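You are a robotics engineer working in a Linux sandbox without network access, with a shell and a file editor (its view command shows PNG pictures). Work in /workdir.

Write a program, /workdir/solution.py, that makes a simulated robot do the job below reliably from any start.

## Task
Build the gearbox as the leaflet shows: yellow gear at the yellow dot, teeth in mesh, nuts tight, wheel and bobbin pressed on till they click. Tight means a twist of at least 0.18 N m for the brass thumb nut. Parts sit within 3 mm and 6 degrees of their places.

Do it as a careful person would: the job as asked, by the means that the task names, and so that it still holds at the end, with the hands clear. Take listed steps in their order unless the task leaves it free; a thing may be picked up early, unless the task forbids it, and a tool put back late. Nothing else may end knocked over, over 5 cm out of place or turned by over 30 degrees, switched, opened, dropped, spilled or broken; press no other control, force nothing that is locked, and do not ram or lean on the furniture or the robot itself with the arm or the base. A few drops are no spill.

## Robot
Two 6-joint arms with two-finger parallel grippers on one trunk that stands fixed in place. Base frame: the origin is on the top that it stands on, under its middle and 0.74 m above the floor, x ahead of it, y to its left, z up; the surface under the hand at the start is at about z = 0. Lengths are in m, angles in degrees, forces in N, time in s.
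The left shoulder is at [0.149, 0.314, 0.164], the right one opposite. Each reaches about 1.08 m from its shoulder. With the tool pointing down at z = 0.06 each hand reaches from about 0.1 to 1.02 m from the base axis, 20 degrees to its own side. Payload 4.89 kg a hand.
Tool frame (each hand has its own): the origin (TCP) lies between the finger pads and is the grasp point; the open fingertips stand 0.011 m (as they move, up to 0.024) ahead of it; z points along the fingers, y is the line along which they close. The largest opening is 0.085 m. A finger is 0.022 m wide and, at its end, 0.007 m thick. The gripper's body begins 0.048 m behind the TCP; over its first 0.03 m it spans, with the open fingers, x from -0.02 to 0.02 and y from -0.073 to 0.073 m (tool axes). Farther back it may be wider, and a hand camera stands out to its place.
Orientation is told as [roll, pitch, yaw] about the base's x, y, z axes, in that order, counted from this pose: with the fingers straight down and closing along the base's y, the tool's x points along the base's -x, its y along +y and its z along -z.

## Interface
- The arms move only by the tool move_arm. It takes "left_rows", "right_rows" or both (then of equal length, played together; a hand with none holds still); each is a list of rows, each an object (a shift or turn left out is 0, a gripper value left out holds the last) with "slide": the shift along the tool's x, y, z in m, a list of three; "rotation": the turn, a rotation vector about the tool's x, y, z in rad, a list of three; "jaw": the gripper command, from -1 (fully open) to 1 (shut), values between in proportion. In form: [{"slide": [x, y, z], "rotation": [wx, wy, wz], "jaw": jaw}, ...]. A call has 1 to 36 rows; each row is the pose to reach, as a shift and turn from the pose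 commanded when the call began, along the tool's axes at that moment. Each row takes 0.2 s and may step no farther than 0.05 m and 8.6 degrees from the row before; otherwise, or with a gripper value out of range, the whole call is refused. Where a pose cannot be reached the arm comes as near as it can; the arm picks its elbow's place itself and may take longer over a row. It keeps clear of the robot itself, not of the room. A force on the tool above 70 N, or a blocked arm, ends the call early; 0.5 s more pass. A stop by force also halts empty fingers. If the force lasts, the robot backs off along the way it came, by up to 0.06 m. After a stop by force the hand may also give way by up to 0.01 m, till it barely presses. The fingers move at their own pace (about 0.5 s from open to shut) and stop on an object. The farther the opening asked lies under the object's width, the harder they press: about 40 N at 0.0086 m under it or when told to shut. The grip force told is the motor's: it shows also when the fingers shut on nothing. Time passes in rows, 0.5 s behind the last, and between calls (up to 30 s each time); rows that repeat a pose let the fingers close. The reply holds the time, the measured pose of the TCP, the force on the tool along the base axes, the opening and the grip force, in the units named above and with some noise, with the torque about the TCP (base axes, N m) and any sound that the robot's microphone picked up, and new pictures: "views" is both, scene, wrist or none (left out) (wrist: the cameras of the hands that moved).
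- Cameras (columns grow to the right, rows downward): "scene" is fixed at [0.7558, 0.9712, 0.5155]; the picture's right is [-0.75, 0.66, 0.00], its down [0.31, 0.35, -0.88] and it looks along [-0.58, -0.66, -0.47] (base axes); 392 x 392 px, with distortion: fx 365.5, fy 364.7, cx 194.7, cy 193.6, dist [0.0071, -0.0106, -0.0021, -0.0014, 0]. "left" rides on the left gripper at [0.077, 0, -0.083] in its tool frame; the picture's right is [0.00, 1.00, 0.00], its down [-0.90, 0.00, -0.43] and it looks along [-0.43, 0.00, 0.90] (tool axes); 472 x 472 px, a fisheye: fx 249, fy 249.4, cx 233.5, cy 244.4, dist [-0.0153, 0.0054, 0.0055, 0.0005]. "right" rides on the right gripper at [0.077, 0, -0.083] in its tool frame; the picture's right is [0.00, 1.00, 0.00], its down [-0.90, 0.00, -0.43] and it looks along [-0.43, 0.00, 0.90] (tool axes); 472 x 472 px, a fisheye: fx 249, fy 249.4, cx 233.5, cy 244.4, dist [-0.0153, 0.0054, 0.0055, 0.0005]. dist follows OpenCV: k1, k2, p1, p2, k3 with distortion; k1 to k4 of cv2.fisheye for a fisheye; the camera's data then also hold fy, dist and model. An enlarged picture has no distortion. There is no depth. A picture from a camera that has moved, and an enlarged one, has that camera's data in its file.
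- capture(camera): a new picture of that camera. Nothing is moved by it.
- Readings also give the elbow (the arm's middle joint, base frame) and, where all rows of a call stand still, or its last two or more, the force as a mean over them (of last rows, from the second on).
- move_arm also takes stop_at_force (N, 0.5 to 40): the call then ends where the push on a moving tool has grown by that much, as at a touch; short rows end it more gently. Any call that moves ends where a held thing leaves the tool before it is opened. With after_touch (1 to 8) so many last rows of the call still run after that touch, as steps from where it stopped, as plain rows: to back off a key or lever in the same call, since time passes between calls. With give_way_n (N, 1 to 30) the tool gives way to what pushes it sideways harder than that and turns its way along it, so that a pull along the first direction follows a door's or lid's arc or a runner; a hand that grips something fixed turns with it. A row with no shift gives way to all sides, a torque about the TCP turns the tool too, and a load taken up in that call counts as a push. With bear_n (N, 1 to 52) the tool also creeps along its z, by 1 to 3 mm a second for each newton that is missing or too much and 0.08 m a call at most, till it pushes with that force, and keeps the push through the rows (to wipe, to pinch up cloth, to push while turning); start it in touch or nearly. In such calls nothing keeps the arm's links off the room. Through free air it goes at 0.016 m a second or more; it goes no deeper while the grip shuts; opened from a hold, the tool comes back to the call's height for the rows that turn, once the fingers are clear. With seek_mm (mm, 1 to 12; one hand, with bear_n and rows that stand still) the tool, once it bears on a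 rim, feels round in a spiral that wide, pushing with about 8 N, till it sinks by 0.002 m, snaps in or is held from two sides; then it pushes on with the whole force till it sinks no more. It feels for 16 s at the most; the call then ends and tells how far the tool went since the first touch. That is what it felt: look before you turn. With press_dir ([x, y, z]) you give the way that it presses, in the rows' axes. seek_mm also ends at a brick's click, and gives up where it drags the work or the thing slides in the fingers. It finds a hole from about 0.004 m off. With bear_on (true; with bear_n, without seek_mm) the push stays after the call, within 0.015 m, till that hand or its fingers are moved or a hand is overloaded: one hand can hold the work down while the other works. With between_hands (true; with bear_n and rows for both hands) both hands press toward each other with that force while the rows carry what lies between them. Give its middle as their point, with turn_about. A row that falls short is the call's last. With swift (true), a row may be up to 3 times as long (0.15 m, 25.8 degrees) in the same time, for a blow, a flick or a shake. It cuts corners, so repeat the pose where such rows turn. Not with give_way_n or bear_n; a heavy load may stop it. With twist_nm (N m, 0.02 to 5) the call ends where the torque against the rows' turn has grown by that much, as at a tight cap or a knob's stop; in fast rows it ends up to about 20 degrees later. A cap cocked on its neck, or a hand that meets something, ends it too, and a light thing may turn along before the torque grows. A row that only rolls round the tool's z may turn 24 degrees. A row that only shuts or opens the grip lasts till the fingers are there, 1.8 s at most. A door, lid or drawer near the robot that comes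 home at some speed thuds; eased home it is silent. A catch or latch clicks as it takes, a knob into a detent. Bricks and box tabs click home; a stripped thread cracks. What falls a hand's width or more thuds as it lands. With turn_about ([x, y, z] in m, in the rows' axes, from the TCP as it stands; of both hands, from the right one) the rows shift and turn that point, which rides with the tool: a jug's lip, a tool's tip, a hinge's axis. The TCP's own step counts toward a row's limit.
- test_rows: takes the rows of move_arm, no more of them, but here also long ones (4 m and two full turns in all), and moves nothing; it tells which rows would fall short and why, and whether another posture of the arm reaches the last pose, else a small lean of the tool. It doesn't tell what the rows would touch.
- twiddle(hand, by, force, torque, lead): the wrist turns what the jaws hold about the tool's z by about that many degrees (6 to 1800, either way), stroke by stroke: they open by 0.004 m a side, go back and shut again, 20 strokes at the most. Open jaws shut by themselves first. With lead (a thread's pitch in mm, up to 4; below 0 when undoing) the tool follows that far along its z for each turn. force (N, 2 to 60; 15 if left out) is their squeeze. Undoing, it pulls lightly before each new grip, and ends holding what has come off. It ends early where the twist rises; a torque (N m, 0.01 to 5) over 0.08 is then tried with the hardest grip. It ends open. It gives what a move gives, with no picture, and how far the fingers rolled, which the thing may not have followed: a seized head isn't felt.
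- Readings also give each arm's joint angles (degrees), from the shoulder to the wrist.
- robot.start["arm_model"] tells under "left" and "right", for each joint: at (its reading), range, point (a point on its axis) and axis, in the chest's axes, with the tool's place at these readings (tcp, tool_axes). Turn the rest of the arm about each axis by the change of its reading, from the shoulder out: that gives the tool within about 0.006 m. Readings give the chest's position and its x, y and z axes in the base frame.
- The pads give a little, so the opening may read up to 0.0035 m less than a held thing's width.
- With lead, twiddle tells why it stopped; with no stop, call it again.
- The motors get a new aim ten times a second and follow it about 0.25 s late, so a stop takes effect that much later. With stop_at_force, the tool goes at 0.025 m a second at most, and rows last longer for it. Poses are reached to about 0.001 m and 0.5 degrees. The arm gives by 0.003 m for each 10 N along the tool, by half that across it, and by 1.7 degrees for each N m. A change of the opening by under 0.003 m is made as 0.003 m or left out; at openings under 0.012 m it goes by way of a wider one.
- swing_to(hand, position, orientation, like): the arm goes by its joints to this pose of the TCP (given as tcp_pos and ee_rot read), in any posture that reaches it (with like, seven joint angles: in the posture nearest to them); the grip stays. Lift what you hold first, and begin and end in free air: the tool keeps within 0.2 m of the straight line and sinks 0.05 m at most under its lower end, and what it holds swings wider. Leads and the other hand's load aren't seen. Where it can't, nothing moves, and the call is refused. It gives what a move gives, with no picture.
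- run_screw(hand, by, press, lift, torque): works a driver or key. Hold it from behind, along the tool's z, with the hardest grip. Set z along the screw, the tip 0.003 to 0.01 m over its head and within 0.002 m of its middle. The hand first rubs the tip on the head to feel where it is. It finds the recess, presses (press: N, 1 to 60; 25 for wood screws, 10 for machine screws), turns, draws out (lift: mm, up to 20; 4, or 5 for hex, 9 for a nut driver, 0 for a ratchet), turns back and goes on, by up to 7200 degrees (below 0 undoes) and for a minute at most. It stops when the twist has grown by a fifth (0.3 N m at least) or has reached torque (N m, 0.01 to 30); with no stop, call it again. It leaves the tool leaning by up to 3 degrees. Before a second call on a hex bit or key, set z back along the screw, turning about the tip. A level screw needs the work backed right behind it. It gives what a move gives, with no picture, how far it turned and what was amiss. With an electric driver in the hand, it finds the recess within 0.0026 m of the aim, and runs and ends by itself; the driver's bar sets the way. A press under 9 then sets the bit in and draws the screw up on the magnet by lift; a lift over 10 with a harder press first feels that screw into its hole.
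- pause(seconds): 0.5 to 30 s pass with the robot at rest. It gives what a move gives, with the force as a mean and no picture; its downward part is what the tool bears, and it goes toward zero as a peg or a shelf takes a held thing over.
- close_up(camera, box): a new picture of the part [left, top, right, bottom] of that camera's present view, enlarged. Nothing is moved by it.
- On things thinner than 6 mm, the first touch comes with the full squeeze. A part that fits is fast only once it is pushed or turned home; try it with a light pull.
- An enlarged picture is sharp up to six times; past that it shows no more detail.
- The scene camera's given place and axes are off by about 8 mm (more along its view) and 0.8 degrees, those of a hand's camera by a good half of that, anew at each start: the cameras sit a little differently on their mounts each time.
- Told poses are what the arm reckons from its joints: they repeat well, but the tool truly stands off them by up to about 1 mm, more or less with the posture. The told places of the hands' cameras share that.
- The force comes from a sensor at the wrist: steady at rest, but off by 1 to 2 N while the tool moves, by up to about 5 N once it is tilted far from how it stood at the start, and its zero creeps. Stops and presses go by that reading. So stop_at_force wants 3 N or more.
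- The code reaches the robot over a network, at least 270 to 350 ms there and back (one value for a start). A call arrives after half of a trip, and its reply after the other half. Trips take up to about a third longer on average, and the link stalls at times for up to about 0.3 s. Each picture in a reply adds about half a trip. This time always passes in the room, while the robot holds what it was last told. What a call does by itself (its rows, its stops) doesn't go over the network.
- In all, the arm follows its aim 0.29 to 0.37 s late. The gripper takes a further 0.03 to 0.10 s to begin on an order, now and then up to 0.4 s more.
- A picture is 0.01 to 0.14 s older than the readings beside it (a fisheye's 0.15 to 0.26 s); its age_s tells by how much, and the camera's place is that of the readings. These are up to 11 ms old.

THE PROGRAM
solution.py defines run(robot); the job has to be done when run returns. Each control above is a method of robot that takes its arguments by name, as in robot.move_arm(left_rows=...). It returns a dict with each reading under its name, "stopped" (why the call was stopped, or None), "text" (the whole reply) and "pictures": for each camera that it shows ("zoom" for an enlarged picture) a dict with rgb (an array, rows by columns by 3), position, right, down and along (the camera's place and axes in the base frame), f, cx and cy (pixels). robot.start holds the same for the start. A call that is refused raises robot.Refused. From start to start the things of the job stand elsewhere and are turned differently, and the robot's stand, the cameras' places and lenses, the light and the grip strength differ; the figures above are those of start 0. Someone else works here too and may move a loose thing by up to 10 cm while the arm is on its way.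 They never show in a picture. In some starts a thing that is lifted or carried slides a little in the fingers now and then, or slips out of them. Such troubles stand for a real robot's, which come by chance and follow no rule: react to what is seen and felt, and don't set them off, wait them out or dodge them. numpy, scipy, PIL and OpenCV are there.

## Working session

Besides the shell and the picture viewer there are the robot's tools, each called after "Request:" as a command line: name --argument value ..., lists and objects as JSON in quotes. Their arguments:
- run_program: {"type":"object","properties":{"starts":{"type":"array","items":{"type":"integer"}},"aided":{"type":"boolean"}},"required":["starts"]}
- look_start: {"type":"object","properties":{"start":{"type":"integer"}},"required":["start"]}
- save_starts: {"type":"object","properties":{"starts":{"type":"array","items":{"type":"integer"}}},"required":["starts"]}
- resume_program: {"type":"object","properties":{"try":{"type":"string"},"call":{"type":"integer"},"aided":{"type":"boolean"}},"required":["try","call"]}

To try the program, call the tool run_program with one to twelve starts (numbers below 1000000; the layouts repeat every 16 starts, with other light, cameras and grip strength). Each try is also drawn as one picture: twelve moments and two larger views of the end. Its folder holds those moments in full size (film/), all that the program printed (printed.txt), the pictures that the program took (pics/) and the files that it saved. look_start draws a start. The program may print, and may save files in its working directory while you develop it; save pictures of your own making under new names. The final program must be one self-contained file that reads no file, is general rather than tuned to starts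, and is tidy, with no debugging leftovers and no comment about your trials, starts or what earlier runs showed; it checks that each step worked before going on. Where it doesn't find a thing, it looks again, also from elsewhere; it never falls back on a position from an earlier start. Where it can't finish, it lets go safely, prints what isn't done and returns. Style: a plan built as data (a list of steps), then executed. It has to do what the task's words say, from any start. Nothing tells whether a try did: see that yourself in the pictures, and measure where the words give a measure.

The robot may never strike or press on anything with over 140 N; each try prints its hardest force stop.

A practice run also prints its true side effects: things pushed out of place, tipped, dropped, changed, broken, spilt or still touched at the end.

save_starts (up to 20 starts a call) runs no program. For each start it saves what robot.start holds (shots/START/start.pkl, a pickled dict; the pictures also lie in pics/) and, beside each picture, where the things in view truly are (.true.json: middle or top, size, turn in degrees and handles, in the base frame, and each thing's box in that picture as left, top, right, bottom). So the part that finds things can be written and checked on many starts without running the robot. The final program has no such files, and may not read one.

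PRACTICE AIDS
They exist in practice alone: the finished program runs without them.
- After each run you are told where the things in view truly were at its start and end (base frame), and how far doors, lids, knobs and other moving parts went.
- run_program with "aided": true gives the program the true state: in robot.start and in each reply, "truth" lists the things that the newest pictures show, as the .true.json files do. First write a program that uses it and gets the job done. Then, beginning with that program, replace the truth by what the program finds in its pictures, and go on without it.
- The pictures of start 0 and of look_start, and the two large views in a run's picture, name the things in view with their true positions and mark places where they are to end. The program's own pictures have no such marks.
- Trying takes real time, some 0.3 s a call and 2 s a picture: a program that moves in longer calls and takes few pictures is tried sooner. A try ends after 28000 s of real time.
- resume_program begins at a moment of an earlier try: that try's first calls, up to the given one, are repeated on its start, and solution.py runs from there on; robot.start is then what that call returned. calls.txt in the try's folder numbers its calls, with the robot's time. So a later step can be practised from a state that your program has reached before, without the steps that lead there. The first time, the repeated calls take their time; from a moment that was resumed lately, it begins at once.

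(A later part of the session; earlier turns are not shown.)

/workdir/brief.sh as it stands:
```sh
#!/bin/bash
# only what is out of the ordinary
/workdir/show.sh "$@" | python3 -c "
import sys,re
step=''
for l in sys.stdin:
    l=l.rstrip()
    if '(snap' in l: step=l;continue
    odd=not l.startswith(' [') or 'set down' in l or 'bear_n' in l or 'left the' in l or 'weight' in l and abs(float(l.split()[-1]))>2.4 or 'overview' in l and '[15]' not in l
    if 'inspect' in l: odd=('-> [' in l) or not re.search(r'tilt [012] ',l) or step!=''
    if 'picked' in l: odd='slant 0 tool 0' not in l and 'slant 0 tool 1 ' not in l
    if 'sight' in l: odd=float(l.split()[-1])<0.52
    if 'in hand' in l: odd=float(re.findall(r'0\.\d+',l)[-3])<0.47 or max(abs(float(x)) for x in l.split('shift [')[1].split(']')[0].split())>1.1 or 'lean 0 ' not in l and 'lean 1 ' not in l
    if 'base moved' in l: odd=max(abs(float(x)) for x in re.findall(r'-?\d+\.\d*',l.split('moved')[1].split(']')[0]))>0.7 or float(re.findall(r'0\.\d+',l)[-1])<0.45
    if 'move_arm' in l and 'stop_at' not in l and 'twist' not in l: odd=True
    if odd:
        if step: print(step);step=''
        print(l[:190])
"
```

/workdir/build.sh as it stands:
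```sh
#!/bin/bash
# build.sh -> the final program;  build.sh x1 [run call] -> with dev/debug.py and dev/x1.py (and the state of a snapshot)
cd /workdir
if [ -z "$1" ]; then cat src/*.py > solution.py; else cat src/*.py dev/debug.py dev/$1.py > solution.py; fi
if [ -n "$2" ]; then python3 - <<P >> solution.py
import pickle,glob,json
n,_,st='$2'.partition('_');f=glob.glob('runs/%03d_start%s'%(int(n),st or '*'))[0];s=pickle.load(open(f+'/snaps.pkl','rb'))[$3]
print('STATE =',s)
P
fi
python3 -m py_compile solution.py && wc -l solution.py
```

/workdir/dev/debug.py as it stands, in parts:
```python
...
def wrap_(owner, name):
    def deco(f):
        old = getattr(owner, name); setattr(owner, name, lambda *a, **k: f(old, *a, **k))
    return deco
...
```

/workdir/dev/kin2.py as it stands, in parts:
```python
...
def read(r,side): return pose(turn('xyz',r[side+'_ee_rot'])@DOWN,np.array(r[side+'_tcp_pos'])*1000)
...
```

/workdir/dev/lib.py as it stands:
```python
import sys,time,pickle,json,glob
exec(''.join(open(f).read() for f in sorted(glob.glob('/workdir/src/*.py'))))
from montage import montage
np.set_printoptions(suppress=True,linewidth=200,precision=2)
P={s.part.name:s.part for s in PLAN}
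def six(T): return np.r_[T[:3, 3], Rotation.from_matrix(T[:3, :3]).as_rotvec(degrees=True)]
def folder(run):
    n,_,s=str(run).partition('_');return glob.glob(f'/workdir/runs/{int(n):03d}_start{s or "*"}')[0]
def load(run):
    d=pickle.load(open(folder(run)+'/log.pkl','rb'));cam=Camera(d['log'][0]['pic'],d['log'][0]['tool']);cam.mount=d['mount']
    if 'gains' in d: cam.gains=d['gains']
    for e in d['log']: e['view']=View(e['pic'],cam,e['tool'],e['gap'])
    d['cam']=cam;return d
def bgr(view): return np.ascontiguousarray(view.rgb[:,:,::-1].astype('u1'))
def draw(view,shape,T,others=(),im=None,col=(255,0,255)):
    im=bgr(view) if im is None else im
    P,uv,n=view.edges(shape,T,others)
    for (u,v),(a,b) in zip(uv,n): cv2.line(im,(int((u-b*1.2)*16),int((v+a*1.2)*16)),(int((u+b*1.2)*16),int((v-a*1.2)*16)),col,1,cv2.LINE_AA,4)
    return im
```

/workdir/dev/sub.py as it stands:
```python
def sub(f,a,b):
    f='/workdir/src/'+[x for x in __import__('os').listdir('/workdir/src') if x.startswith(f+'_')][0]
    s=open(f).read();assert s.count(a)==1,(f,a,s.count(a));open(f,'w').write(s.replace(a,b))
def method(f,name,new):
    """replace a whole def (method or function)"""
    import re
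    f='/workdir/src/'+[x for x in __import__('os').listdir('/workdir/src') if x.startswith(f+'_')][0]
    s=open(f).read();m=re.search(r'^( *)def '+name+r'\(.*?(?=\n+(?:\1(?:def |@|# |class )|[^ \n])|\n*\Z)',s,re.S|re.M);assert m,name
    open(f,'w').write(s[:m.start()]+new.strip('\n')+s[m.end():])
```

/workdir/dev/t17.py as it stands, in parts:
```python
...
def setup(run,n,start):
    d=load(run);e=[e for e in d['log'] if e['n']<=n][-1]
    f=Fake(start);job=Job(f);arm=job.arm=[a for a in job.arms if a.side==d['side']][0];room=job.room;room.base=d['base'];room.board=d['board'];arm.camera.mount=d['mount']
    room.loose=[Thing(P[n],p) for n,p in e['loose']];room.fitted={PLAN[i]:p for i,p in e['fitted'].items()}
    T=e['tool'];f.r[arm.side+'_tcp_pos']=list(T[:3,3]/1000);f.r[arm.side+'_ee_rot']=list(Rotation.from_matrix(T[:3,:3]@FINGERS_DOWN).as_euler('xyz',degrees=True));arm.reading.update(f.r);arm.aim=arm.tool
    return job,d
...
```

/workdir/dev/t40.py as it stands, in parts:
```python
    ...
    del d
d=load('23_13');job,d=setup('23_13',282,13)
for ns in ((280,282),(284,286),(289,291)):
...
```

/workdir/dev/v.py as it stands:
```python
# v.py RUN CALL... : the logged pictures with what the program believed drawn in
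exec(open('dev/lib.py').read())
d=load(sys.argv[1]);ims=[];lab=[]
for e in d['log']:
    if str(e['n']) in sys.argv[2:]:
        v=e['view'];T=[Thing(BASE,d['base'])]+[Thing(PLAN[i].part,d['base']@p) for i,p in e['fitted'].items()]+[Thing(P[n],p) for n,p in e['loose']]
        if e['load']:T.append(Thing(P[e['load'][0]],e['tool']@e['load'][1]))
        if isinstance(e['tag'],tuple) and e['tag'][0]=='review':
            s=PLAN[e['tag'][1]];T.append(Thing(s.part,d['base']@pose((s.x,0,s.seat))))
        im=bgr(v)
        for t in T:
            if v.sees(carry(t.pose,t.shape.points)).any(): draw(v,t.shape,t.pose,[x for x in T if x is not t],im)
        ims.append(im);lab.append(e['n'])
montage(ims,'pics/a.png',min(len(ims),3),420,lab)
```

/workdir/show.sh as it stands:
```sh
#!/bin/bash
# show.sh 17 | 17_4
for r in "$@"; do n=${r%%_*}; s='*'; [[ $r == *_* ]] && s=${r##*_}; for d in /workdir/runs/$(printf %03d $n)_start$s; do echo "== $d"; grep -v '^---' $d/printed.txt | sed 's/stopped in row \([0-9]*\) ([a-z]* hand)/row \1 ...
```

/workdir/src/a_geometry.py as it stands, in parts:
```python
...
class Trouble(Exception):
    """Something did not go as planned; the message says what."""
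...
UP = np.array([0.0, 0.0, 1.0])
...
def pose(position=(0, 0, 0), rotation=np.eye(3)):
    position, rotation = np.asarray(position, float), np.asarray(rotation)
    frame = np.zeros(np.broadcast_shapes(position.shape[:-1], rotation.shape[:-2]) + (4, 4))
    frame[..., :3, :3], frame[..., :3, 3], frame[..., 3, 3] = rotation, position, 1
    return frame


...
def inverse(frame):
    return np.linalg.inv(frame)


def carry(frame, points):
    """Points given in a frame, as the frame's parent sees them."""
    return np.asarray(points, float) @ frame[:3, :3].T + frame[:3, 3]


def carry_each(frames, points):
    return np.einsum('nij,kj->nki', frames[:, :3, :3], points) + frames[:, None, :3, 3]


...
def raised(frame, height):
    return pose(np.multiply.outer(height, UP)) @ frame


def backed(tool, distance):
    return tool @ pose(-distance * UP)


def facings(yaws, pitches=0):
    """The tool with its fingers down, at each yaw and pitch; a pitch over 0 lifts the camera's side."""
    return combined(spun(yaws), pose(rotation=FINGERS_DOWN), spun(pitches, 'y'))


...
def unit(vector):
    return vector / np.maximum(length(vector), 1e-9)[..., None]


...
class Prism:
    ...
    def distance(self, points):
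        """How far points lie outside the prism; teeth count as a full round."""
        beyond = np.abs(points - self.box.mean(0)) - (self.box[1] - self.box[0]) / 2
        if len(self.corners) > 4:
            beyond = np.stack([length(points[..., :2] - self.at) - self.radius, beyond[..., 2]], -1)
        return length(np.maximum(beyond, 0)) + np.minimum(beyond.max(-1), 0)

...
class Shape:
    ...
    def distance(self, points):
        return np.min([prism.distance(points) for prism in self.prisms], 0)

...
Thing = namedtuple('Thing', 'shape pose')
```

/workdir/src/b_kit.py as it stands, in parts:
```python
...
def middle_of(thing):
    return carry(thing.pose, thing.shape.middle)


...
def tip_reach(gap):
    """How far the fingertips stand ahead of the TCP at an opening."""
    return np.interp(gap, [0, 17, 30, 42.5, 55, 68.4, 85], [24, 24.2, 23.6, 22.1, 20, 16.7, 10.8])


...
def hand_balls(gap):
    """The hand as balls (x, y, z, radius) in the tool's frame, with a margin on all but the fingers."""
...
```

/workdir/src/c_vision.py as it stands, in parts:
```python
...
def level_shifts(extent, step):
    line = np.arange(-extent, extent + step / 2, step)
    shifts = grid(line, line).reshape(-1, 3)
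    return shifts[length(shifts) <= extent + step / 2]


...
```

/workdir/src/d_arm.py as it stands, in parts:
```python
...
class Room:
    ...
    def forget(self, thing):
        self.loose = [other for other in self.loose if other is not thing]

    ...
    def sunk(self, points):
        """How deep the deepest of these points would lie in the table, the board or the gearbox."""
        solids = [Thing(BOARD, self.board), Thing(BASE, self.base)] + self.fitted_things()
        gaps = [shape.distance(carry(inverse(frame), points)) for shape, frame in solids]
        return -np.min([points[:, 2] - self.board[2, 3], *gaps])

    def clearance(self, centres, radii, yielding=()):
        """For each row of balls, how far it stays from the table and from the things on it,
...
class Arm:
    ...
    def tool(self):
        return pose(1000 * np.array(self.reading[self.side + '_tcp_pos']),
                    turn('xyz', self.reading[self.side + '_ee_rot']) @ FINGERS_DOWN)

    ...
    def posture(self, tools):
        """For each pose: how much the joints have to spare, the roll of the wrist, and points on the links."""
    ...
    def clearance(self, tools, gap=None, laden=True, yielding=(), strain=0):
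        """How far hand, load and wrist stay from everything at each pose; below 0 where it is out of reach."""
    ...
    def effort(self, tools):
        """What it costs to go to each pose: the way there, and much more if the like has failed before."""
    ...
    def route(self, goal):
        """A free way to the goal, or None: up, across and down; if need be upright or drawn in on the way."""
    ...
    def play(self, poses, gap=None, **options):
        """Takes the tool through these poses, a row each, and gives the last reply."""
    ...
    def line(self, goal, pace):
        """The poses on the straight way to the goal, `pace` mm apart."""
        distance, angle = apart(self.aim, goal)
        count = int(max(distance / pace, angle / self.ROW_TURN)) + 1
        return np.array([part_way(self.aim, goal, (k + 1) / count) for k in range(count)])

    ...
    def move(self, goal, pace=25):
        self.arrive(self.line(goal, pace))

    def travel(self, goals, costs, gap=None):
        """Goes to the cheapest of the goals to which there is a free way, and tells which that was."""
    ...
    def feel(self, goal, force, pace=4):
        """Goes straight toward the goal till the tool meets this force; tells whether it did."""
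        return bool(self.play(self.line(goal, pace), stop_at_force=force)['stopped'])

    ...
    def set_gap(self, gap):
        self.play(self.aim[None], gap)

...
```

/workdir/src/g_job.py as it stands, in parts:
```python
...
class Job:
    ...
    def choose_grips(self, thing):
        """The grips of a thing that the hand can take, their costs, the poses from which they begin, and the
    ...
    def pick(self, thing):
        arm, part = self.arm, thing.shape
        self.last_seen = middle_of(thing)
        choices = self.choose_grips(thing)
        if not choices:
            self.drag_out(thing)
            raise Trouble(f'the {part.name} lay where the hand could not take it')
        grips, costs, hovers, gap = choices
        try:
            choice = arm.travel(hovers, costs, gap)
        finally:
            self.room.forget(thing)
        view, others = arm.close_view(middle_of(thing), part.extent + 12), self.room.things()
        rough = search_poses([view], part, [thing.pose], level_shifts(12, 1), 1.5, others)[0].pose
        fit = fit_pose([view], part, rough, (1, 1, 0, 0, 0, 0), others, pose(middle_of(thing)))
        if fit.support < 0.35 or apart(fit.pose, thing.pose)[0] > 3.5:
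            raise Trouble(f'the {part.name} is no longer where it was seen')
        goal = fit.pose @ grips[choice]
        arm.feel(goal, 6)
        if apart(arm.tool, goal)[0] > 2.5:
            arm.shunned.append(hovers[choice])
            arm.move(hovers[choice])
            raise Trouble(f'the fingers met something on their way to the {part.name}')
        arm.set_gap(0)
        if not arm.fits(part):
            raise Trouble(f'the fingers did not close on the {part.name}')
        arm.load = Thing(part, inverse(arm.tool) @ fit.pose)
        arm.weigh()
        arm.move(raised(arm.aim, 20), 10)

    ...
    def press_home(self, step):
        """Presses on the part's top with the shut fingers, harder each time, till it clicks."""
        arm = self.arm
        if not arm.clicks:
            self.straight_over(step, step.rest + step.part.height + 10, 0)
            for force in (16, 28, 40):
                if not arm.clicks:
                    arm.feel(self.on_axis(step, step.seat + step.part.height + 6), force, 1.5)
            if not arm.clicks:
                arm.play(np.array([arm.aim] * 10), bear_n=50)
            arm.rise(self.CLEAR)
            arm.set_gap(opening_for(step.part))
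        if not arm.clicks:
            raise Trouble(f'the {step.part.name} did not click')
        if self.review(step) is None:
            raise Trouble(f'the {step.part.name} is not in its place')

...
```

```bash
cd /workdir && sed -i "1s/.*/exec(open('dev\/t17.py').read().rsplit('if __name__',1)[0])/" dev/t40.py && ./build.sh && python3 dev/t40.py
```

```text
1709 solution.py
[ 109.57 -317.6    11.42] 91.02351877177587 0.7037933588504975
True 0.9459660053253174Traceback (most recent call last):
  File "/workdir/dev/t40.py", line 9, in <module>
    job.drag_out(th);print(job.last_seen,180-tilt_of(job.arm.tool),job.arm.tool[:3,2])
    ~~~~~~~~~~~~^^^^
  File "<string>", line 1369, in drag_out
  File "<string>", line 943, in travel
Trouble: there is no free way to where the hand is needed
```

```bash
cd /workdir && rm -f pics/a.png && cat > dev/t41.py <<'E'
exec(open('dev/t17.py').read().rsplit('if __name__',1)[0])
job,d=setup('23_19',506,3);arm=job.arm;print(arm.foot)
top=np.array([109.6,-317.6,24.5])
for pitch in (0,20,30,40,50,60,70):
    tools=pose(top)@facings(np.arange(0,360,15),pitch)@pose((7,0,-tip_reach(0)))
    sp=arm.posture(tools)[0];fr=arm.clearance(tools,0,strain=1000)
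    k=np.argsort(-np.minimum(sp,fr))[:3];print(pitch,[(15*i,round(sp[i]),round(fr[i])) for i in k])
E
python3 dev/t41.py; python3 dev/v.py 23_19 504 506 512 503
```

```text
[  60.1 -419.9  164. ]
0 [(np.int64(0), -132, -34), (np.int64(15), -132, -22), (np.int64(30), -132, -40)]
20 [(np.int64(105), -38, -18), (np.int64(120), -43, -8), (np.int64(90), -45, -26)]
30 [(np.int64(105), -21, -3), (np.int64(90), -24, -5), (np.int64(120), -26, -8)]
40 [(np.int64(90), -2, 17), (np.int64(75), -6, 18), (np.int64(105), -11, 16)]
50 [(np.int64(75), 9, 13), (np.int64(90), 1, 15), (np.int64(60), 13, -4)]
60 [(np.int64(90), 4, 5), (np.int64(75), 13, 2), (np.int64(105), -5, 8)]
70 [(np.int64(75), 16, -7), (np.int64(120), -10, -11), (np.int64(135), -18, 7)]
```

View /workdir/runs/023_start19/film.png

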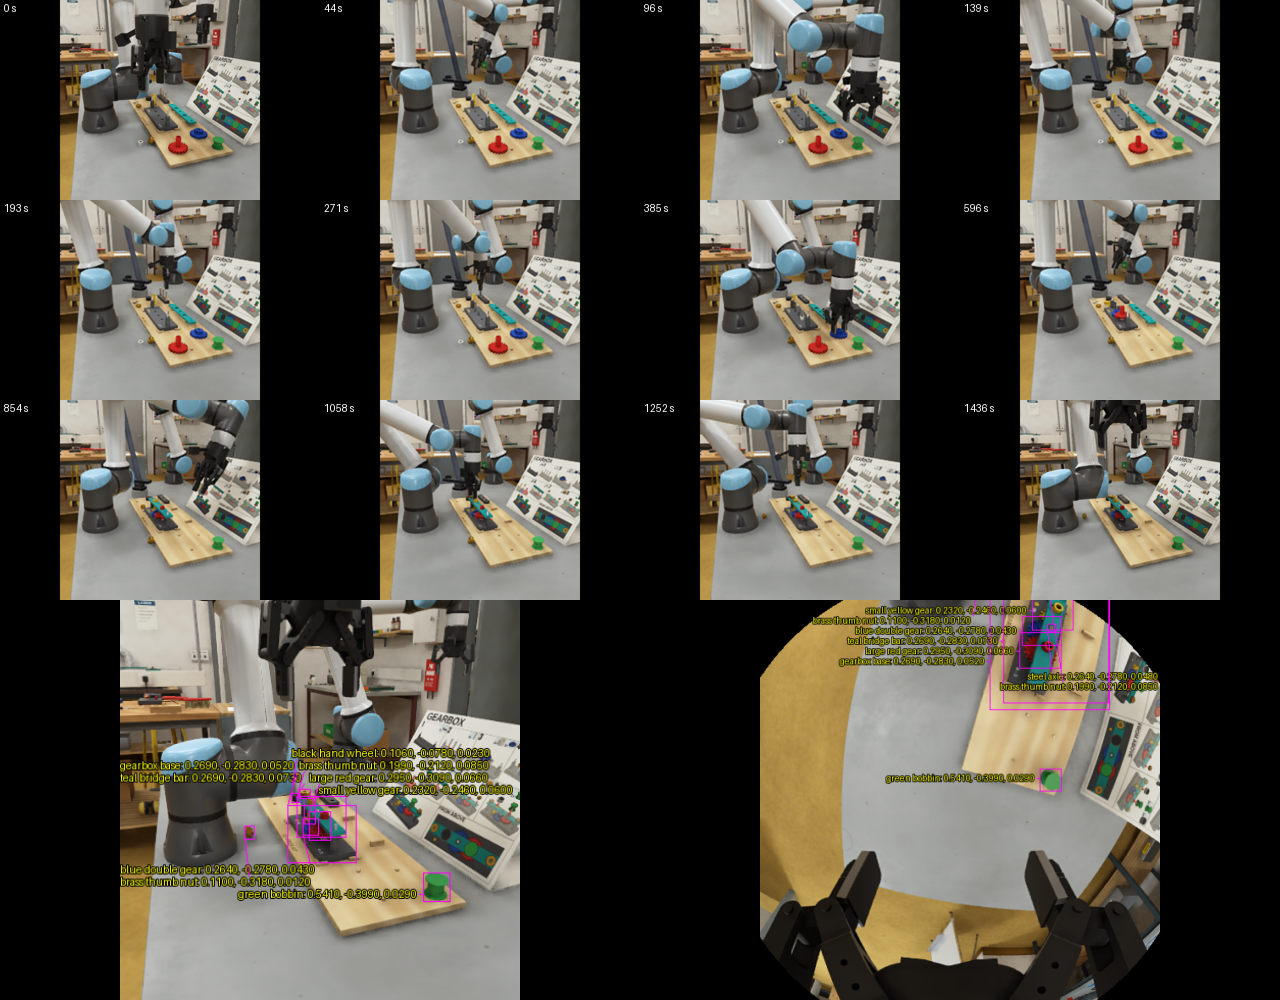

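```bash
cd /workdir && python3 - <<'E'
exec(open('/workdir/dev/sub.py').read())
method('g','drag_out','''
    def drag_out(self, thing):
        """Drags a thing away from what stands round it, with the shut fingertips on its top."""
        arm, middle = self.arm, middle_of(thing)
        self.room.forget(thing)
        spokes = level_shifts(80, 8)
        away = pose(-30 * unit(spokes[self.room.clearance(middle + spokes[:, None], 0) < 0].sum(0)))
        height = carry(thing.pose, thing.shape.vertices)[:, 2].max() - middle[2] + 5
        tools = pose(middle + height * UP) @ facings(np.arange(0, 360, 15), np.arange(0, 61, 10))
        tools = tools @ pose((7, 0, -tip_reach(0)))
        hovers = backed(tools, 70)
        free = np.min([arm.clearance(way, 0) for way in (hovers, tools, away @ tools, away @ hovers)], 0)
        arm.set_gap(0)
        choice = arm.travel(hovers, np.where(free > 6, 600 / np.maximum(free, 6) + arm.effort(hovers), np.inf))
        arm.move(tools[choice], 15)
        if arm.feel(raised(arm.aim, -height), 4):
            arm.feel(away @ arm.aim, 15)
            self.last_seen = middle + arm.tool[:3, 3] - tools[choice, :3, 3]
        arm.move(raised(arm.aim, 8))
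        arm.move(backed(arm.aim, 70))
''')
E
sed -i 's/job.arm.feel=lambda.*/job.arm.feel=lambda g,f,pace=4:(job.arm.move(g if f>5 else raised(job.arm.aim,-5)),True)[1]/' dev/t40.py; ./build.sh && python3 dev/t40.py
```

```text
1711 solution.py
[ 109.57 -317.6    11.42] 91.02351877177587 0.7037933588504975
True 1.0319156646728516Traceback (most recent call last):
  File "/workdir/dev/t40.py", line 9, in <module>
    job.drag_out(th);print(job.last_seen,180-tilt_of(job.arm.tool),job.arm.tool[:3,2])
    ~~~~~~~~~~~~^^^^
  File "<string>", line 1370, in drag_out
  File "<string>", line 943, in travel
Trouble: there is no free way to where the hand is needed
```

```bash
cd /workdir && cat > dev/t41.py <<'E'
exec(open('dev/t17.py').read().rsplit('if __name__',1)[0])
job,d=setup('23_19',506,3);arm=job.arm
middle=np.array([109.6,-317.6,11.4]);spokes=level_shifts(80,8)
away=pose(-30*unit(spokes[job.room.clearance(middle+spokes[:,None],0)<0].sum(0)));print(away[:3,3])
for pitch in (40,50,60):
  for yaw in (60,75,90,105):
    T=pose(middle+18*UP)@facings(yaw,pitch)@pose((7,0,-tip_reach(0)))
    W=np.concatenate([backed(T,70),T,away@T,away@backed(T,70),raised(backed(T,70),40),backed(T,120)])
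    print(pitch,yaw,arm.posture(W)[0].round(),arm.clearance(W,0,strain=1000).round(),arm.route(W[0]) is not None,arm.route(W[-1]) is not None)
E
python3 dev/t41.py
```

```text
[ 3.78 29.76 -0.  ]
40 60 [ 35. -13.  13.  40.  31.  37.] [31. 11. -0. 24. 69. 50.] True True
40 75 [35. -5. 22. 41. 31. 37.] [41. 18. 12. 31. 68. 57.] True True
40 90 [34. -2. 27. 40. 30. 36.] [46. 17.  6. 42. 64. 72.] True True
40 105 [ 31. -11.  19.  38.  27.  34.] [54. 16. 14. 43. 59. 40.] True True
50 60 [48. 13. 39. 52. 43. 50.] [14. -6. -4.  5. 47. 28.] True True
50 75 [48.  9. 39. 52. 43. 50.] [19. 16. -4. 17. 53. 39.] True True
50 90 [47.  1. 31. 51. 42. 49.] [31. 16. -5. 35. 64. 54.] True True
50 105 [42. -8. 22. 49. 40. 47.] [18. 22. 13.  5. 25. -4.] True True
60 60 [59. 16. 42. 63. 54. 61.] [ -2. -22. -16.  -9.  27.   5.] True True
60 75 [59. 13. 42. 62. 54. 61.] [ -3.   4. -15.   7.  36.  24.] True True
60 90 [58.  4. 34. 62. 53. 60.] [23.  5. -9. 17. 48. 10.] True True
60 105 [52. -5. 25. 60. 51. 59.] [-17.  12.  -0. -24.  -9. -34.] True True
```

```bash
cd /workdir && python3 - <<'E'
exec(open('/workdir/dev/sub.py').read())
method('g','drag_out','''
    def drag_out(self, thing):
        """Drags a thing, with the shut fingertips on its top, toward the nearest place where it can be taken."""
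        arm, part, middle = self.arm, thing.shape, middle_of(thing)
        self.room.forget(thing)
        height = carry(thing.pose, part.vertices)[:, 2].max() - middle[2] + 5
        tools = pose(middle + height * UP) @ facings(np.arange(0, 360, 15), np.arange(0, 61, 5))
        tools = tools @ pose((7, 0, -tip_reach(0)))
        hovers = backed(tools, 70)
        for shift in sorted(level_shifts(50, 12.5), key=length)[1:]:
            there, away = pose(shift) @ thing.pose, pose(shift + 8 * unit(shift))
            free = np.min([arm.clearance(way, 0, strain=10) for way in (hovers, tools, away @ tools, away @ hovers)], 0)
            if (free.max() > 6 and self.room.sunk(carry(there, part.vertices)) < 2
                    and self.choose_grips(Thing(part, there))):
                break
        else:
            return
        arm.set_gap(0)
        choice = arm.travel(hovers, np.where(free > 6, 600 / np.maximum(free, 6) + arm.effort(hovers), np.inf))
        arm.move(tools[choice], 15)
        if arm.feel(raised(arm.aim, -height), 4):
            arm.feel(away @ arm.aim, 15)
            self.last_seen = middle + arm.tool[:3, 3] - tools[choice, :3, 3]
        arm.move(raised(arm.aim, 8))
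        arm.move(backed(arm.aim, 70))
''')
E
sed -i 's/job.drag_out(th);print(job.last_seen,/t=time.time();job.drag_out(th);print(time.time()-t,job.last_seen,/; s/\*(1 if .nut. in name else .25)/*(1 if "nut" in name else .4)/' dev/t40.py; ./build.sh && python3 dev/t40.py
```

```text
1716 solution.py
[ 109.57 -317.6    11.42] 91.02351877177587 0.7037933588504975
True 1.0513098239898682
28.989602088928223 [  65.42 -288.16    6.42] 40.0 [-0.17 -0.62 -0.77]
after True
[336.17 250.38  17.64] 0.0 0.7779112273882779
True 0.5197925567626953
0.6072819232940674 [336.17 229.88  12.64] 4.999999999999915 [-0.09 -0.   -1.  ]
after True
[281.83 194.51  22.33] [336.94 250.58  18.03] -134.62627282411933 0.7632132118917317 13.634385585784912
[365.86 279.35  22.33] [336.84 250.37  18.33] -134.61226062044764 0.5821608207173581 37.9773325920105
[365.86 279.35  22.33] [336.82 250.55  18.12] -134.67944931591956 0.7864405619088118 14.711910009384155
[ 241.54 -236.4    72.56] [ 232.92 -246.21   84.27] 0.32221889478023713 4.40443754196167
[ 234.53 -245.68   72.58] [ 230.76 -243.     83.78] 0.28815451814956566 4.379186153411865
```

```bash
cd /workdir && python3 - <<'E'
exec(open('/workdir/dev/sub.py').read())
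method('d','work_in','''
    def bear(self, poses, force, **options):
        """Plays the poses while the tool bears straight down with this force."""
        self.play(np.array(poses), bear_n=force, press_dir=[float(-part) for part in self.aim[2, :3]], **options)

    def work_in(self):
        """Bears down, then feels round in ever wider spirals, till the load sinks in; tells whether it did."""
        start = self.tool
        for force, options in ((13, {}), (9, {'seek_mm': 2.5}), (9, {'seek_mm': 5})):
            self.bear([self.aim] * 6, force, **options)
            if self.tool[2, 3] < start[2, 3] - 4:
                return True
            self.play(np.array([raised(start, 3)] * 3))
        return False
''')
sub('g','''            arm.feel(away @ arm.aim, 15)
''','''            arm.bear(arm.line(away @ arm.aim, 4), 5)
''')
sub('g','''arm.play(np.array([arm.aim] * 10), bear_n=50)''','''arm.bear([arm.aim] * 10, 50)''')
E
./build.sh x0 23_25 250
```

```text
1817 solution.py
```

Request:
resume_program --try "023_start25" --call 267 --aided true

```text
start 25: the program ran to its end; ended at 1409 s after 235 calls; force stops 0; side effects: none; picture: runs/024_start25/film.png
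truly, at the start (base frame, m): steel axle middle [0.552, 0.417, 0.048], turned -135.0 degrees; steel axle middle [0.52, 0.385, 0.048], turned -135.0 degrees; steel axle middle [0.488, 0.354, 0.048], turned -135.0 degrees; small yellow gear middle [0.428, 0.4, 0.044], turned -135.0 degrees; blue double gear middle [0.216, 0.103, 0.027], turned -135.0 degrees; white spacer middle [0.1, 0.262, 0.006], turned -169.0 degrees; white spacer middle [0.431, 0.582, 0.006], turned -78.0 degrees; large red gear middle [0.112, 0.098, 0.038], turned -135.0 degrees; teal bridge bar middle [0.357, 0.223, 0.03], turned -135.0 degrees; brass thumb nut middle [0.397, 0.435, 0.022], turned 91.0 degrees; brass thumb nut middle [0.057, 0.194, 0.01], turned -103.0 degrees; black hand wheel middle [0.488, 0.46, 0.023], turned -135.0 degrees; green bobbin middle [0.166, 0.025, 0.029], turned -135.0 degrees; gearbox leaflet middle [0.421, 0.029, 0.133], turned -138.0 degrees; gearbox base middle [0.283, 0.297, 0.052], turned -135.0 degrees; gearbox kit board middle [0.308, 0.272, 0.015], turned -135.0 degrees
truly, at the end (base frame, m): steel axle middle [0.288, 0.302, 0.048], turned -135.0 degrees; small yellow gear middle [0.32, 0.334, 0.06], turned -170.0 degrees; blue double gear middle [0.288, 0.302, 0.043], turned -136.0 degrees; white spacer middle [0.288, 0.302, 0.062], turned -124.0 degrees; large red gear middle [0.256, 0.27, 0.066], turned -99.0 degrees; teal bridge bar middle [0.283, 0.297, 0.073], turned -136.0 degrees; brass thumb nut middle [0.354, 0.367, 0.085], turned 56.0 degrees; brass thumb nut middle [0.212, 0.226, 0.085], turned 23.0 degrees; black hand wheel middle [0.32, 0.334, 0.088], turned -165.0 degrees; green bobbin middle [0.256, 0.27, 0.094], turned -135.0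 degrees; gearbox base middle [0.283, 0.297, 0.052], turned -135.0 degrees; gearbox kit board middle [0.308, 0.272, 0.015], turned -135.0 degrees
----------------------------------------------------------------------------------------------------------------------------------------------------------------------------------------------------------------------------------------------------------------------------------------------------------------------------------------------------------------------------------------------------------------------------------------------------------------------------------------------------------------------------------------------------------------------------------------------------------------------------------------------------------------------------------------------------------------------------------------------------------------------------------------------------------------------------------------------------------------------------------------------------------------------------------------------------------------------------------------------------------------------------------------------------------------------------------------------------------------------------------------------------------------------------------------------------------------------------------------------------------------------------------------------------------------------------------------------------------------------------------------------------------------------------------------------------------------------------------------------------------------------------------------------------------------------------------------------------------------------------------------------------------------------------------------------------------------------------------------------------------------------------------------------------------------------------------------------------------------------------------------------------------------------------------------------------------------------------------------------------------------------------------------------------------------------------------------------------------------------------------------------------------------------------------------------------------------------------------------------------------------------------------------------------------------------------------------------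-----------------------------------------------------------------------------------------------------------------------------------------------------------------------------------------------------------------------------------------------------
```

```bash
cd /workdir && ./brief.sh 24_25 | cut -c1-170 | head -50; ./show.sh 24_25 | grep -E "drag"; ./build.sh x0 23_19 430
```

```text
== /workdir/runs/024_start25
bridge bar on the posts (snap 252, t 550)
bridge bar on the posts: the teal bridge bar is no longer where it was seen
 [260] inspect [357. 223.] teal bridge bar -> [0.0, 0.0]
 [264] inspect [356. 223.] teal bridge bar -> [0.0, 0.0]
 [264] overview (20, 90)
 [283] move_arm {'bear_n': 5} {'stopped': None} gap 0.0 tool [12.9 81.1 16.6]
bridge bar on the posts: the teal bridge bar lay where the hand could not take it
far nut tight (snap 337, t 949)
 [344] picked brass thumb nut slant 55 tool 11 middle [-4.4 0. 20.5] gap 26.1
 [344] set down
 [346] in hand: tool 45 lean 10 shift [-0.2 0.4 -0.2] turn [0. 0.2 0. ] [0.77, 0.81, 0.8]
far nut tight: the brass thumb nut slipped out of the fingers
 [366] inspect [-59. 187.] brass thumb nut -> [0.0, 0.0]
 [370] inspect [-21. 174.] brass thumb nut -> [0.0, 0.0]
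 [370] overview (20, 90)
 [390] picked brass thumb nut slant 25 tool 25 middle [-0.9 -0.5 21.7] gap 26.1
 [390] set down
hand wheel clicked onto the yellow gear (snap 450, t 1333)
 [461] sight [-0.2 -0.5 11.1] spin -0 support 0.23
 [462] move_arm {'bear_n': 13} {'stopped': None} gap 33.7 tool [-52.2 0.9 83.1]
 [464] move_arm {'bear_n': 9, 'seek_mm': 2.5} {'stopped': 'row 6: it sank and bears again, or is held from two sides'} gap 33.7 tool [-51.7 0.1 76.2]
The gearbox is built.
 [278] drag out teal bridge bar [336.2 250.5 17.7]
 [285] dragged to [335.9 230.5 12.9] tool 5
1817 solution.py
```

Request:
resume_program --try "023_start19" --call 448 --aided true

```text
start 19: the program ran to its end; ended at 1840 s after 211 calls; force stops 0; side effects: none; picture: runs/025_start19/film.png
truly, at the start (base frame, m): steel axle middle [0.148, -0.014, 0.048], turned -45.0 degrees; steel axle middle [0.18, -0.046, 0.048], turned -45.0 degrees; steel axle middle [0.212, -0.078, 0.048], turned -45.0 degrees; small yellow gear middle [0.166, -0.138, 0.044], turned -45.0 degrees; blue double gear middle [0.463, -0.35, 0.027], turned -45.0 degrees; white spacer middle [0.289, -0.476, 0.006], turned 52.0 degrees; white spacer middle [0.063, -0.161, 0.02], turned -148.0 degrees; large red gear middle [0.426, -0.469, 0.038], turned -108.0 degrees; teal bridge bar middle [0.343, -0.209, 0.03], turned -45.0 degrees; brass thumb nut middle [0.115, -0.203, 0.022], turned 82.0 degrees; brass thumb nut middle [0.32, -0.455, 0.012], turned -107.0 degrees; black hand wheel middle [0.106, -0.078, 0.023], turned -45.0 degrees; green bobbin middle [0.541, -0.399, 0.029], turned -45.0 degrees; gearbox leaflet middle [0.535, -0.118, 0.133], turned -43.0 degrees; gearbox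 kit board middle [0.293, -0.258, 0.015], turned -45.0 degrees; gearbox base middle [0.269, -0.283, 0.052], turned -45.0 degrees
truly, at the end (base frame, m): steel axle middle [0.264, -0.278, 0.048], turned -89.0 degrees; small yellow gear middle [0.232, -0.246, 0.06], turned 171.0 degrees; blue double gear middle [0.264, -0.278, 0.043], turned 27.0 degrees; large red gear middle [0.295, -0.309, 0.066], turned -63.0 degrees; teal bridge bar middle [0.269, -0.283, 0.073], turned -45.0 degrees; brass thumb nut middle [0.199, -0.212, 0.085], turned -175.0 degrees; brass thumb nut middle [0.096, -0.309, 0.012], turned -38.0 degrees; black hand wheel middle [0.106, -0.078, 0.023], turned -45.0 degrees; green bobbin middle [0.541, -0.399, 0.029], turned -45.0 degrees; gearbox base middle [0.269, -0.283, 0.052], turned -45.0 degrees
--------------------------------------------------------------------------------------------------------------------------------------------------------------------------------------------------------------------------------------------------------------------------------------------------------------------------------------------------------------------------------------------------------------------------------------------------------------------------------------------------------------------------------------------------------------------------------------------------------------------------------------------------------------------------------------------------------------------------------------------------------------------------------------------------------------------------------------------------------------------------------------------------------------------------------------------------------------------------------------------------------------------------------------------------------------------------------------------------------------------------------------------------------------------------------------------------------------------------------------------------------------------------------------------------------------------------------------------------------------------------------------------------------------------------------------------------------------------------------------------------------------------------------------------------------------------------------------------------------------------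-------------------------------------------------------------------------------------------------------------------------------------------------------------------------------------------------------------------------------------------------------------------------------------------------------------------------------------------------------------------------------------------------------------------------------------------------------------------------------------------------------------------------------------------------------------------------------------------------------------------------------------------------------------------------------------------------------------------------------------------------------------------------------------------------------------------------------------------------------------------------------------------------------------------------------------------------------------------------------
```

```bash
cd /workdir && ./show.sh 25_19 | cut -c1-170 | head -60
```

```text
== /workdir/runs/025_start19
far nut tight (snap 432, t 1211)
far nut tight: the brass thumb nut is no longer where it was seen
 [440] inspect [ 321. -455.] brass thumb nut -> [0.0, 0.0]
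 [444] inspect [ 316. -458.] brass thumb nut -> [0.0, 0.0]
 [444] overview (20, 90)
 [458] inspect [ 105. -323.] brass thumb nut -> brass thumb nut [ 108.7 -317.9 11.5] tilt 87 [0.31, 0.61]
 [458] drag out brass thumb nut [ 108.7 -317.9 11.5]
far nut tight: a move did not arrive (it fell short)
 [467] inspect [ 109. -318.] brass thumb nut -> brass thumb nut [ 109.5 -317.4 11.8] tilt 90 [0.33, 0.58]
 [467] drag out brass thumb nut [ 109.5 -317.4 11.8]
 [472] move_arm {'bear_n': 5} {'stopped': None} gap 0.0 tool [-146.1 -135.9 3.7]
 [474] dragged to [ 66.3 -286.6 -6.2] tool 45
far nut tight: the brass thumb nut lay where the hand could not take it
 [481] inspect [ 66. -287.] brass thumb nut -> [0.04, 0.1]
 [485] inspect [ 77. -244.] brass thumb nut -> [0.0, 0.0]
 [485] overview (20, 90)
 [499] inspect [ 99. -319.] brass thumb nut -> brass thumb nut [ 102.3 -313.9 11.6] tilt 86 [0.32, 0.6]
 [499] drag out brass thumb nut [ 102.3 -313.9 11.6]
 [504] move_arm {'bear_n': 5} {'stopped': None} gap 0.0 tool [-145.4 -129.4 7.6]
 [506] dragged to [ 71.4 -282.5 -2.8] tool 45
far nut tight: the brass thumb nut lay where the hand could not take it
 [513] inspect [ 71. -283.] brass thumb nut -> [0.03, 0.19]
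 [517] inspect [ 83. -239.] brass thumb nut -> [0.0, 0.0]
 [517] overview (20, 90)
 [532] inspect [ 99. -319.] brass thumb nut -> brass thumb nut [ 102.6 -313.1 12.5] tilt 91 [0.32, 0.69]
 [532] drag out brass thumb nut [ 102.6 -313.1 12.5]
 [537] move_arm {'bear_n': 5} {'stopped': None} gap 0.0 tool [-145.2 -129. 4.1]
 [539] dragged to [ 71.8 -282.4 -5.8] tool 45
far nut tight: the brass thumb nut lay where the hand could not take it
 [546] inspect [ 72. -282.] brass thumb nut -> [0.06, 0.19]
 [550] inspect [ 84. -239.] brass thumb nut -> [0.0, 0.0]
 [550] overview (20, 90)
 [565] inspect [ 99. -319.] brass thumb nut -> brass thumb nut [ 102.7 -313.4 11.5] tilt 91 [0.32, 0.7]
 [565] drag out brass thumb nut [ 102.7 -313.4 11.5]
 [570] move_arm {'bear_n': 5} {'stopped': None} gap 0.0 tool [-145.2 -128.9 7.7]
 [572] dragged to [ 71.9 -282.3 -2.2] tool 45
far nut tight: the brass thumb nut lay where the hand could not take it
 [579] inspect [ 72. -282.] brass thumb nut -> [0.03, 0.2]
 [583] inspect [ 83. -240.] brass thumb nut -> [0.0, 0.0]
 [583] overview (20, 90)
 [598] inspect [ 99. -319.] brass thumb nut -> brass thumb nut [ 102.8 -313.4 11.4] tilt 91 [0.31, 0.7]
 [598] drag out brass thumb nut [ 102.8 -313.4 11.4]
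 [603] move_arm {'bear_n': 5} {'stopped': None} gap 0.0 tool [-134.4 -119.6 8. ]
 [605] dragged to [ 86.6 -281.5 -2.9] tool 40
far nut tight: the brass thumb nut lay where the hand could not take it
 [612] inspect [ 87. -282.] brass thumb nut -> [0.14, 0.24]
 [616] inspect [ 97. -243.] brass thumb nut -> [0.0, 0.0]
 [616] overview (20, 90)
 [631] inspect [ 99. -320.] brass thumb nut -> brass thumb nut [ 102. -314.2 12. ] tilt 86 [0.31, 0.6]
 [631] drag out brass thumb nut [ 102. -314.2 12. ]
 [636] move_arm {'bear_n': 5} {'stopped': None} gap 0.0 tool [-147.7 -132.1 8.4]
 [638] dragged to [ 71. -283.2 -2. ] tool 45
far nut tight: the brass thumb nut lay where the hand could not take it
Stopped: gave up after 8 tries
Not done: far nut tight, bobbin clicked onto the red gear, hand wheel clicked onto the yellow gear
```

```bash
cd /workdir && python3 - <<'E'
exec(open('/workdir/dev/sub.py').read())
method('g','drag_out','''
    def choose_shove(self, thing):
        """How the shut fingertips, behind a thing or else on its top, can shift it to where it can be taken:
        whether on its top, the shift, the poses from which they may begin, and the room at each."""
        part, middle, balls = thing.shape, middle_of(thing), hand_balls(0)
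        outline = carry(thing.pose, part.vertices) - middle
        hands = pose(middle) @ facings(np.arange(0, 360, 15), np.arange(0, 61, 5)) @ pose((7, 0, -tip_reach(0)))
        for on_top, shift in itertools.product((False, True), sorted(level_shifts(50, 12.5), key=length)[1:]):
            way, there = unit(shift), pose(shift) @ thing.pose
            behind = ((outline @ way).min() - 16) * way + outline[:, 2].min() * UP
            tools = pose((outline[:, 2].max() * UP if on_top else behind) + 10 * UP) @ hands
            shift = shift + (8 if on_top else 20) * way
            free = [self.arm.clearance(pose(along) @ backed(tools, back), 0, strain=10)
                    for along in (0 * shift, shift) for back in (0, 70)]
            free += [(part.distance(carry_each(inverse(thing.pose) @ backed(tools, back), balls[:, :3]))
                      - balls[:, 3]).min(1) + 2 for back in (0, 15, 30)]
            free = np.min(free, 0)
            if (free.max() > 5 and self.room.sunk(carry(there, part.vertices)) < 2
                    and self.choose_grips(Thing(part, there))):
                return on_top, shift, tools[free > 5], free[free > 5]
        raise Trouble(f'the {part.name} lies where the hand cannot take it')

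    def shove(self, thing):
        arm = self.arm
        self.room.forget(thing)
        on_top, shift, tools, free = self.choose_shove(thing)
        hovers = backed(tools, 70)
        arm.set_gap(0)
        arm.move(tools[arm.travel(hovers, 600 / free + arm.effort(hovers))], 15)
        touched = arm.feel(raised(arm.aim, -16 if on_top else -4), 4)
        if on_top and touched:
            arm.bear(arm.line(pose(shift) @ arm.aim, 4), 5)
        else:
            arm.feel(pose(shift) @ arm.aim, 10)
        self.last_seen = middle_of(thing) + shift / 2
        arm.move(backed(raised(arm.aim, 6), 70), 15)
''')
sub('g','''            self.drag_out(thing)
''','''            self.shove(thing)
''')
s=open('dev/debug.py').read().replace("'drag_out'","'shove'");open('dev/debug.py','w').write(s)
s=open('dev/t40.py').read().replace('job.drag_out(th)','print(job.choose_shove(th)[:2]);job.shove(th)').split("d=load('23_13')")[0];open('dev/t40.py','w').write(s)
E
./build.sh && python3 dev/t40.py
```

```text
1731 solution.py
[ 109.57 -317.6    11.42] 91.02351877177587 0.7037933588504975
True 1.1383159160614014
(True, array([-44.16,  29.44,   0.  ]))
94.66896152496338 [  87.49 -302.88   11.42] 40.0 [-0.17 -0.62 -0.77]
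after False
[336.17 250.38  17.64] 0.0 0.7779112273882779
True 0.45564961433410645
(True, array([  0. , -20.5,   0. ]))
47.96495056152344 [318.12 223.31  17.64] 35.0 [-0.5  -0.29 -0.82]
after True
```

```bash
cd /workdir && python3 - <<'E'
exec(open('/workdir/dev/sub.py').read())
method('g','choose_shove','''
    def choose_shove(self, thing):
        """How a thing can be slid to where it can be taken: pinched just as it lies, or else under the shut fingertips.
        Gives the opening, the shift, the poses from which the tool may begin, and the room at each."""
        part, middle = thing.shape, middle_of(thing)
        heights = carry(thing.pose, part.vertices)[:, 2]
        manners = [(2 * part.extent + 8, max(middle[2], heights.min() + 11)), (0, heights.max() + 14)]
        hands = facings(np.arange(0, 360, 15), np.arange(0, 61, 5))
        for gap, height in (manner for manner in manners if manner[0] < 85):
            tools = pose((*middle[:2], height)) @ hands @ pose((6, 0, 4 - tip_reach(gap)))
            for shift in sorted(level_shifts(50, 12.5), key=length)[1:]:
                there, shift = pose(shift) @ thing.pose, shift + 8 * unit(shift)
                free = np.min([self.arm.clearance(pose(along) @ backed(tools, back), gap, strain=10)
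                               for along in (0 * shift, shift) for back in (0, 70)], 0)
                if (free.max() > 3 and self.room.sunk(carry(there, part.vertices)) < 2
                        and self.choose_grips(Thing(part, there))):
                    return gap, shift, tools[free > 3], free[free > 3]
        raise Trouble(f'the {part.name} lies where the hand cannot take it')
''')
method('g','shove','''
    def shove(self, thing):
        arm = self.arm
        self.room.forget(thing)
        gap, shift, tools, free = self.choose_shove(thing)
        hovers = backed(tools, 70)
        arm.set_gap(gap)
        arm.feel(tools[arm.travel(hovers, 600 / free + arm.effort(hovers))], 6)
        if gap:
            arm.set_gap(0)
            arm.feel(pose(shift) @ arm.aim, 10)
            arm.set_gap(gap)
        elif arm.feel(raised(arm.aim, -16), 4):
            arm.bear(arm.line(pose(shift) @ arm.aim, 4), 5)
        self.last_seen = middle_of(thing) + shift
        arm.move(backed(raised(arm.aim, 6), 70), 15)
''')
E
./build.sh && python3 dev/t40.py
```

```text
1729 solution.py
[ 109.57 -317.6    11.42] 91.02351877177587 0.7037933588504975
True 1.0522615909576416
(np.float64(37.99333259242794), array([-44.16,  29.44,   0.  ]))
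30.27654266357422 [  65.42 -288.16   11.42] 40.0 [-0.17 -0.62 -0.77]
after True
[336.17 250.38  17.64] 0.0 0.7779112273882779
True 0.45984625816345215
(0, array([  0. , -20.5,   0. ]))
1.4607775211334229 [336.17 229.88  17.64] 0.0 [-0.  0. -1.]
after True
```

```bash
cd /workdir && cat > dev/x8.py <<'E'
Job.TRIES = 4
@wrap_(Job, 'carry_out')
def _(old, job, step):
    if step in job.done: return
    old(job, step); raise Trouble('enough')
E
./build.sh x8 23_19 430
```

```text
1830 solution.py
```

Request:
resume_program --try "023_start19" --call 448 --aided true

```text
start 19: the program ran to its end; ended at 1628 s after 108 calls; force stops 0; side effects: none; picture: runs/026_start19/film.png
truly, at the start (base frame, m): steel axle middle [0.148, -0.014, 0.048], turned -45.0 degrees; steel axle middle [0.18, -0.046, 0.048], turned -45.0 degrees; steel axle middle [0.212, -0.078, 0.048], turned -45.0 degrees; small yellow gear middle [0.166, -0.138, 0.044], turned -45.0 degrees; blue double gear middle [0.463, -0.35, 0.027], turned -45.0 degrees; white spacer middle [0.289, -0.476, 0.006], turned 52.0 degrees; white spacer middle [0.063, -0.161, 0.02], turned -148.0 degrees; large red gear middle [0.426, -0.469, 0.038], turned -108.0 degrees; teal bridge bar middle [0.343, -0.209, 0.03], turned -45.0 degrees; brass thumb nut middle [0.115, -0.203, 0.022], turned 82.0 degrees; brass thumb nut middle [0.32, -0.455, 0.012], turned -107.0 degrees; black hand wheel middle [0.106, -0.078, 0.023], turned -45.0 degrees; green bobbin middle [0.541, -0.399, 0.029], turned -45.0 degrees; gearbox leaflet middle [0.535, -0.118, 0.133], turned -43.0 degrees; gearbox kit board middle [0.293, -0.258, 0.015], turned -45.0 degrees; gearbox base middle [0.269, -0.283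, 0.052], turned -45.0 degrees
truly, at the end (base frame, m): small yellow gear middle [0.232, -0.246, 0.06], turned 171.0 degrees; blue double gear middle [0.263, -0.277, 0.043], turned 27.0 degrees; large red gear middle [0.295, -0.309, 0.066], turned -63.0 degrees; teal bridge bar middle [0.269, -0.283, 0.073], turned -45.0 degrees; brass thumb nut middle [0.199, -0.212, 0.085], turned -175.0 degrees; brass thumb nut middle [0.339, -0.354, 0.085], turned 109.0 degrees; black hand wheel middle [0.106, -0.078, 0.023], turned -45.0 degrees; green bobbin middle [0.541, -0.4, 0.029], turned -45.0 degrees; gearbox base middle [0.269, -0.283, 0.052], turned -45.0 degrees
----------------------------------------------------------------------------------------------------------------------------------------------------------------------------------------------------------------------------------------------------------------------------------------------------------------------------------------------------------------------------------------------------------------------------------------------------------------------------------------------------------------------------------------------------------------------------------------------------------------------------------------------------------------------------------------------------------------------------------------------------------------------------------------------------------------------------------------------------------------------------------------------------------------------------------------------------------------------------------------------------------------------------------------------------------------------------------------------------------------------------------------------------------------------------------------------------------------------------------------------------------------------------------------------------------------------------------------------------------------------------------------------------------------------------------------------------------------------------------------------------------------------------------------------------------------------------------------------------------------------------------------------------------------------------------------------------------------------------------------------------------------------------------------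-----------------------------------------------------------------------------------------------------------------------------------------------------------------------------------------------------------------------------------------------------------------------------------------------------------------------------------------------------------------------------------------------------------------------------------------------------------------------------------------------------------------------------------------------------------------------------------------------------------------------------------------------------------------------------------------------------------------------------------------------------------------------------------------------------------
```

```bash
cd /workdir && ./show.sh 26_19 | cut -c1-170 | head -40
```

```text
== /workdir/runs/026_start19
far nut tight (snap 432, t 1211)
far nut tight: the brass thumb nut is no longer where it was seen
 [440] inspect [ 321. -455.] brass thumb nut -> [0.0, 0.0]
 [444] inspect [ 315. -458.] brass thumb nut -> [0.0, 0.0]
 [444] overview (20, 90)
 [458] inspect [ 105. -323.] brass thumb nut -> brass thumb nut [ 108.5 -317.8 12.5] tilt 85 [0.31, 0.55]
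 [458] drag out brass thumb nut [ 108.5 -317.8 12.5]
 [465] dragged to [ 64.3 -288.4 12.5] tool 40
far nut tight: the brass thumb nut lay where the hand could not take it
 [472] inspect [ 64. -288.] brass thumb nut -> brass thumb nut [ 65.1 -288.5 13.5] tilt 91 [0.3, 0.7]
 [479] picked brass thumb nut slant 140 tool 50 middle [-1.5 -0.3 17.3] gap 26.0
 [479] set down
 [482] in hand: tool 50 lean 90 shift [0.2 0.4 0.1] turn [-0. -0.2 -0. ] [0.72, 0.72, 0.63]
 [489] inspect [ 293. -541.] brass thumb nut -> brass thumb nut [ 293.7 -540.6 12.2] tilt 90 [0.32, 0.65]
 [495] picked brass thumb nut slant 70 tool 20 middle [-5.7 -0. 21.7] gap 26.0
 [495] set down
 [498] in hand: tool 60 lean 10 shift [ 0.3 0.2 -0.2] turn [-0. 0.3 0. ] [0.83, 0.85, 0.85]
 [505] inspect [ 349. -598.] brass thumb nut -> brass thumb nut [ 347.8 -598.9 7.3] tilt 0 [0.82]
 [511] picked brass thumb nut slant 0 tool 0 middle [-0.1 0.1 20.2] gap 25.2
 [513] in hand: tool 0 lean 0 shift [ 0. 0. -0.3] turn [-0.1 -0.2 -0. ] [0.79, 0.79, 0.79]
 [515] lowered [ 0.1 0.1 -0.1]
 [518] sight [-0.3 0. 5.8] spin -0 support 0.70
 [522] twiddle {'by': 1260, 'torque': 0.288} {'stopped': None, 'fingers rolled': 1020.0, 'strokes': 7} gap 37.7 tool [100. 0.4 74. ]
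 [524] twiddle {'by': 1260, 'torque': 0.288} {'stopped': None, 'fingers rolled': 900.0, 'strokes': 6} gap 37.7 tool [99.3 0.5 73.2]
 [526] twiddle {'by': 1260, 'torque': 0.288} {'stopped': 'the twist at the wrist rose to the torque asked for', 'fingers rolled': 254.0, 'strokes': 4} gap 37.7 tool [99.7
 [528] move_arm {'twist_nm': 0.23399999999999999} {'stopped': 'row 3: the torque grew by the amount asked'} gap 25.5 tool [99.7 -0.2 76.3]
 [535] base moved [ 0.1 -0.1 0.1] [0.55, 0.55]
 [536] sight [0.2 0.1 0.5] spin -0 support 0.72
Stopped: enough
Not done: bobbin clicked onto the red gear, hand wheel clicked onto the yellow gear
```

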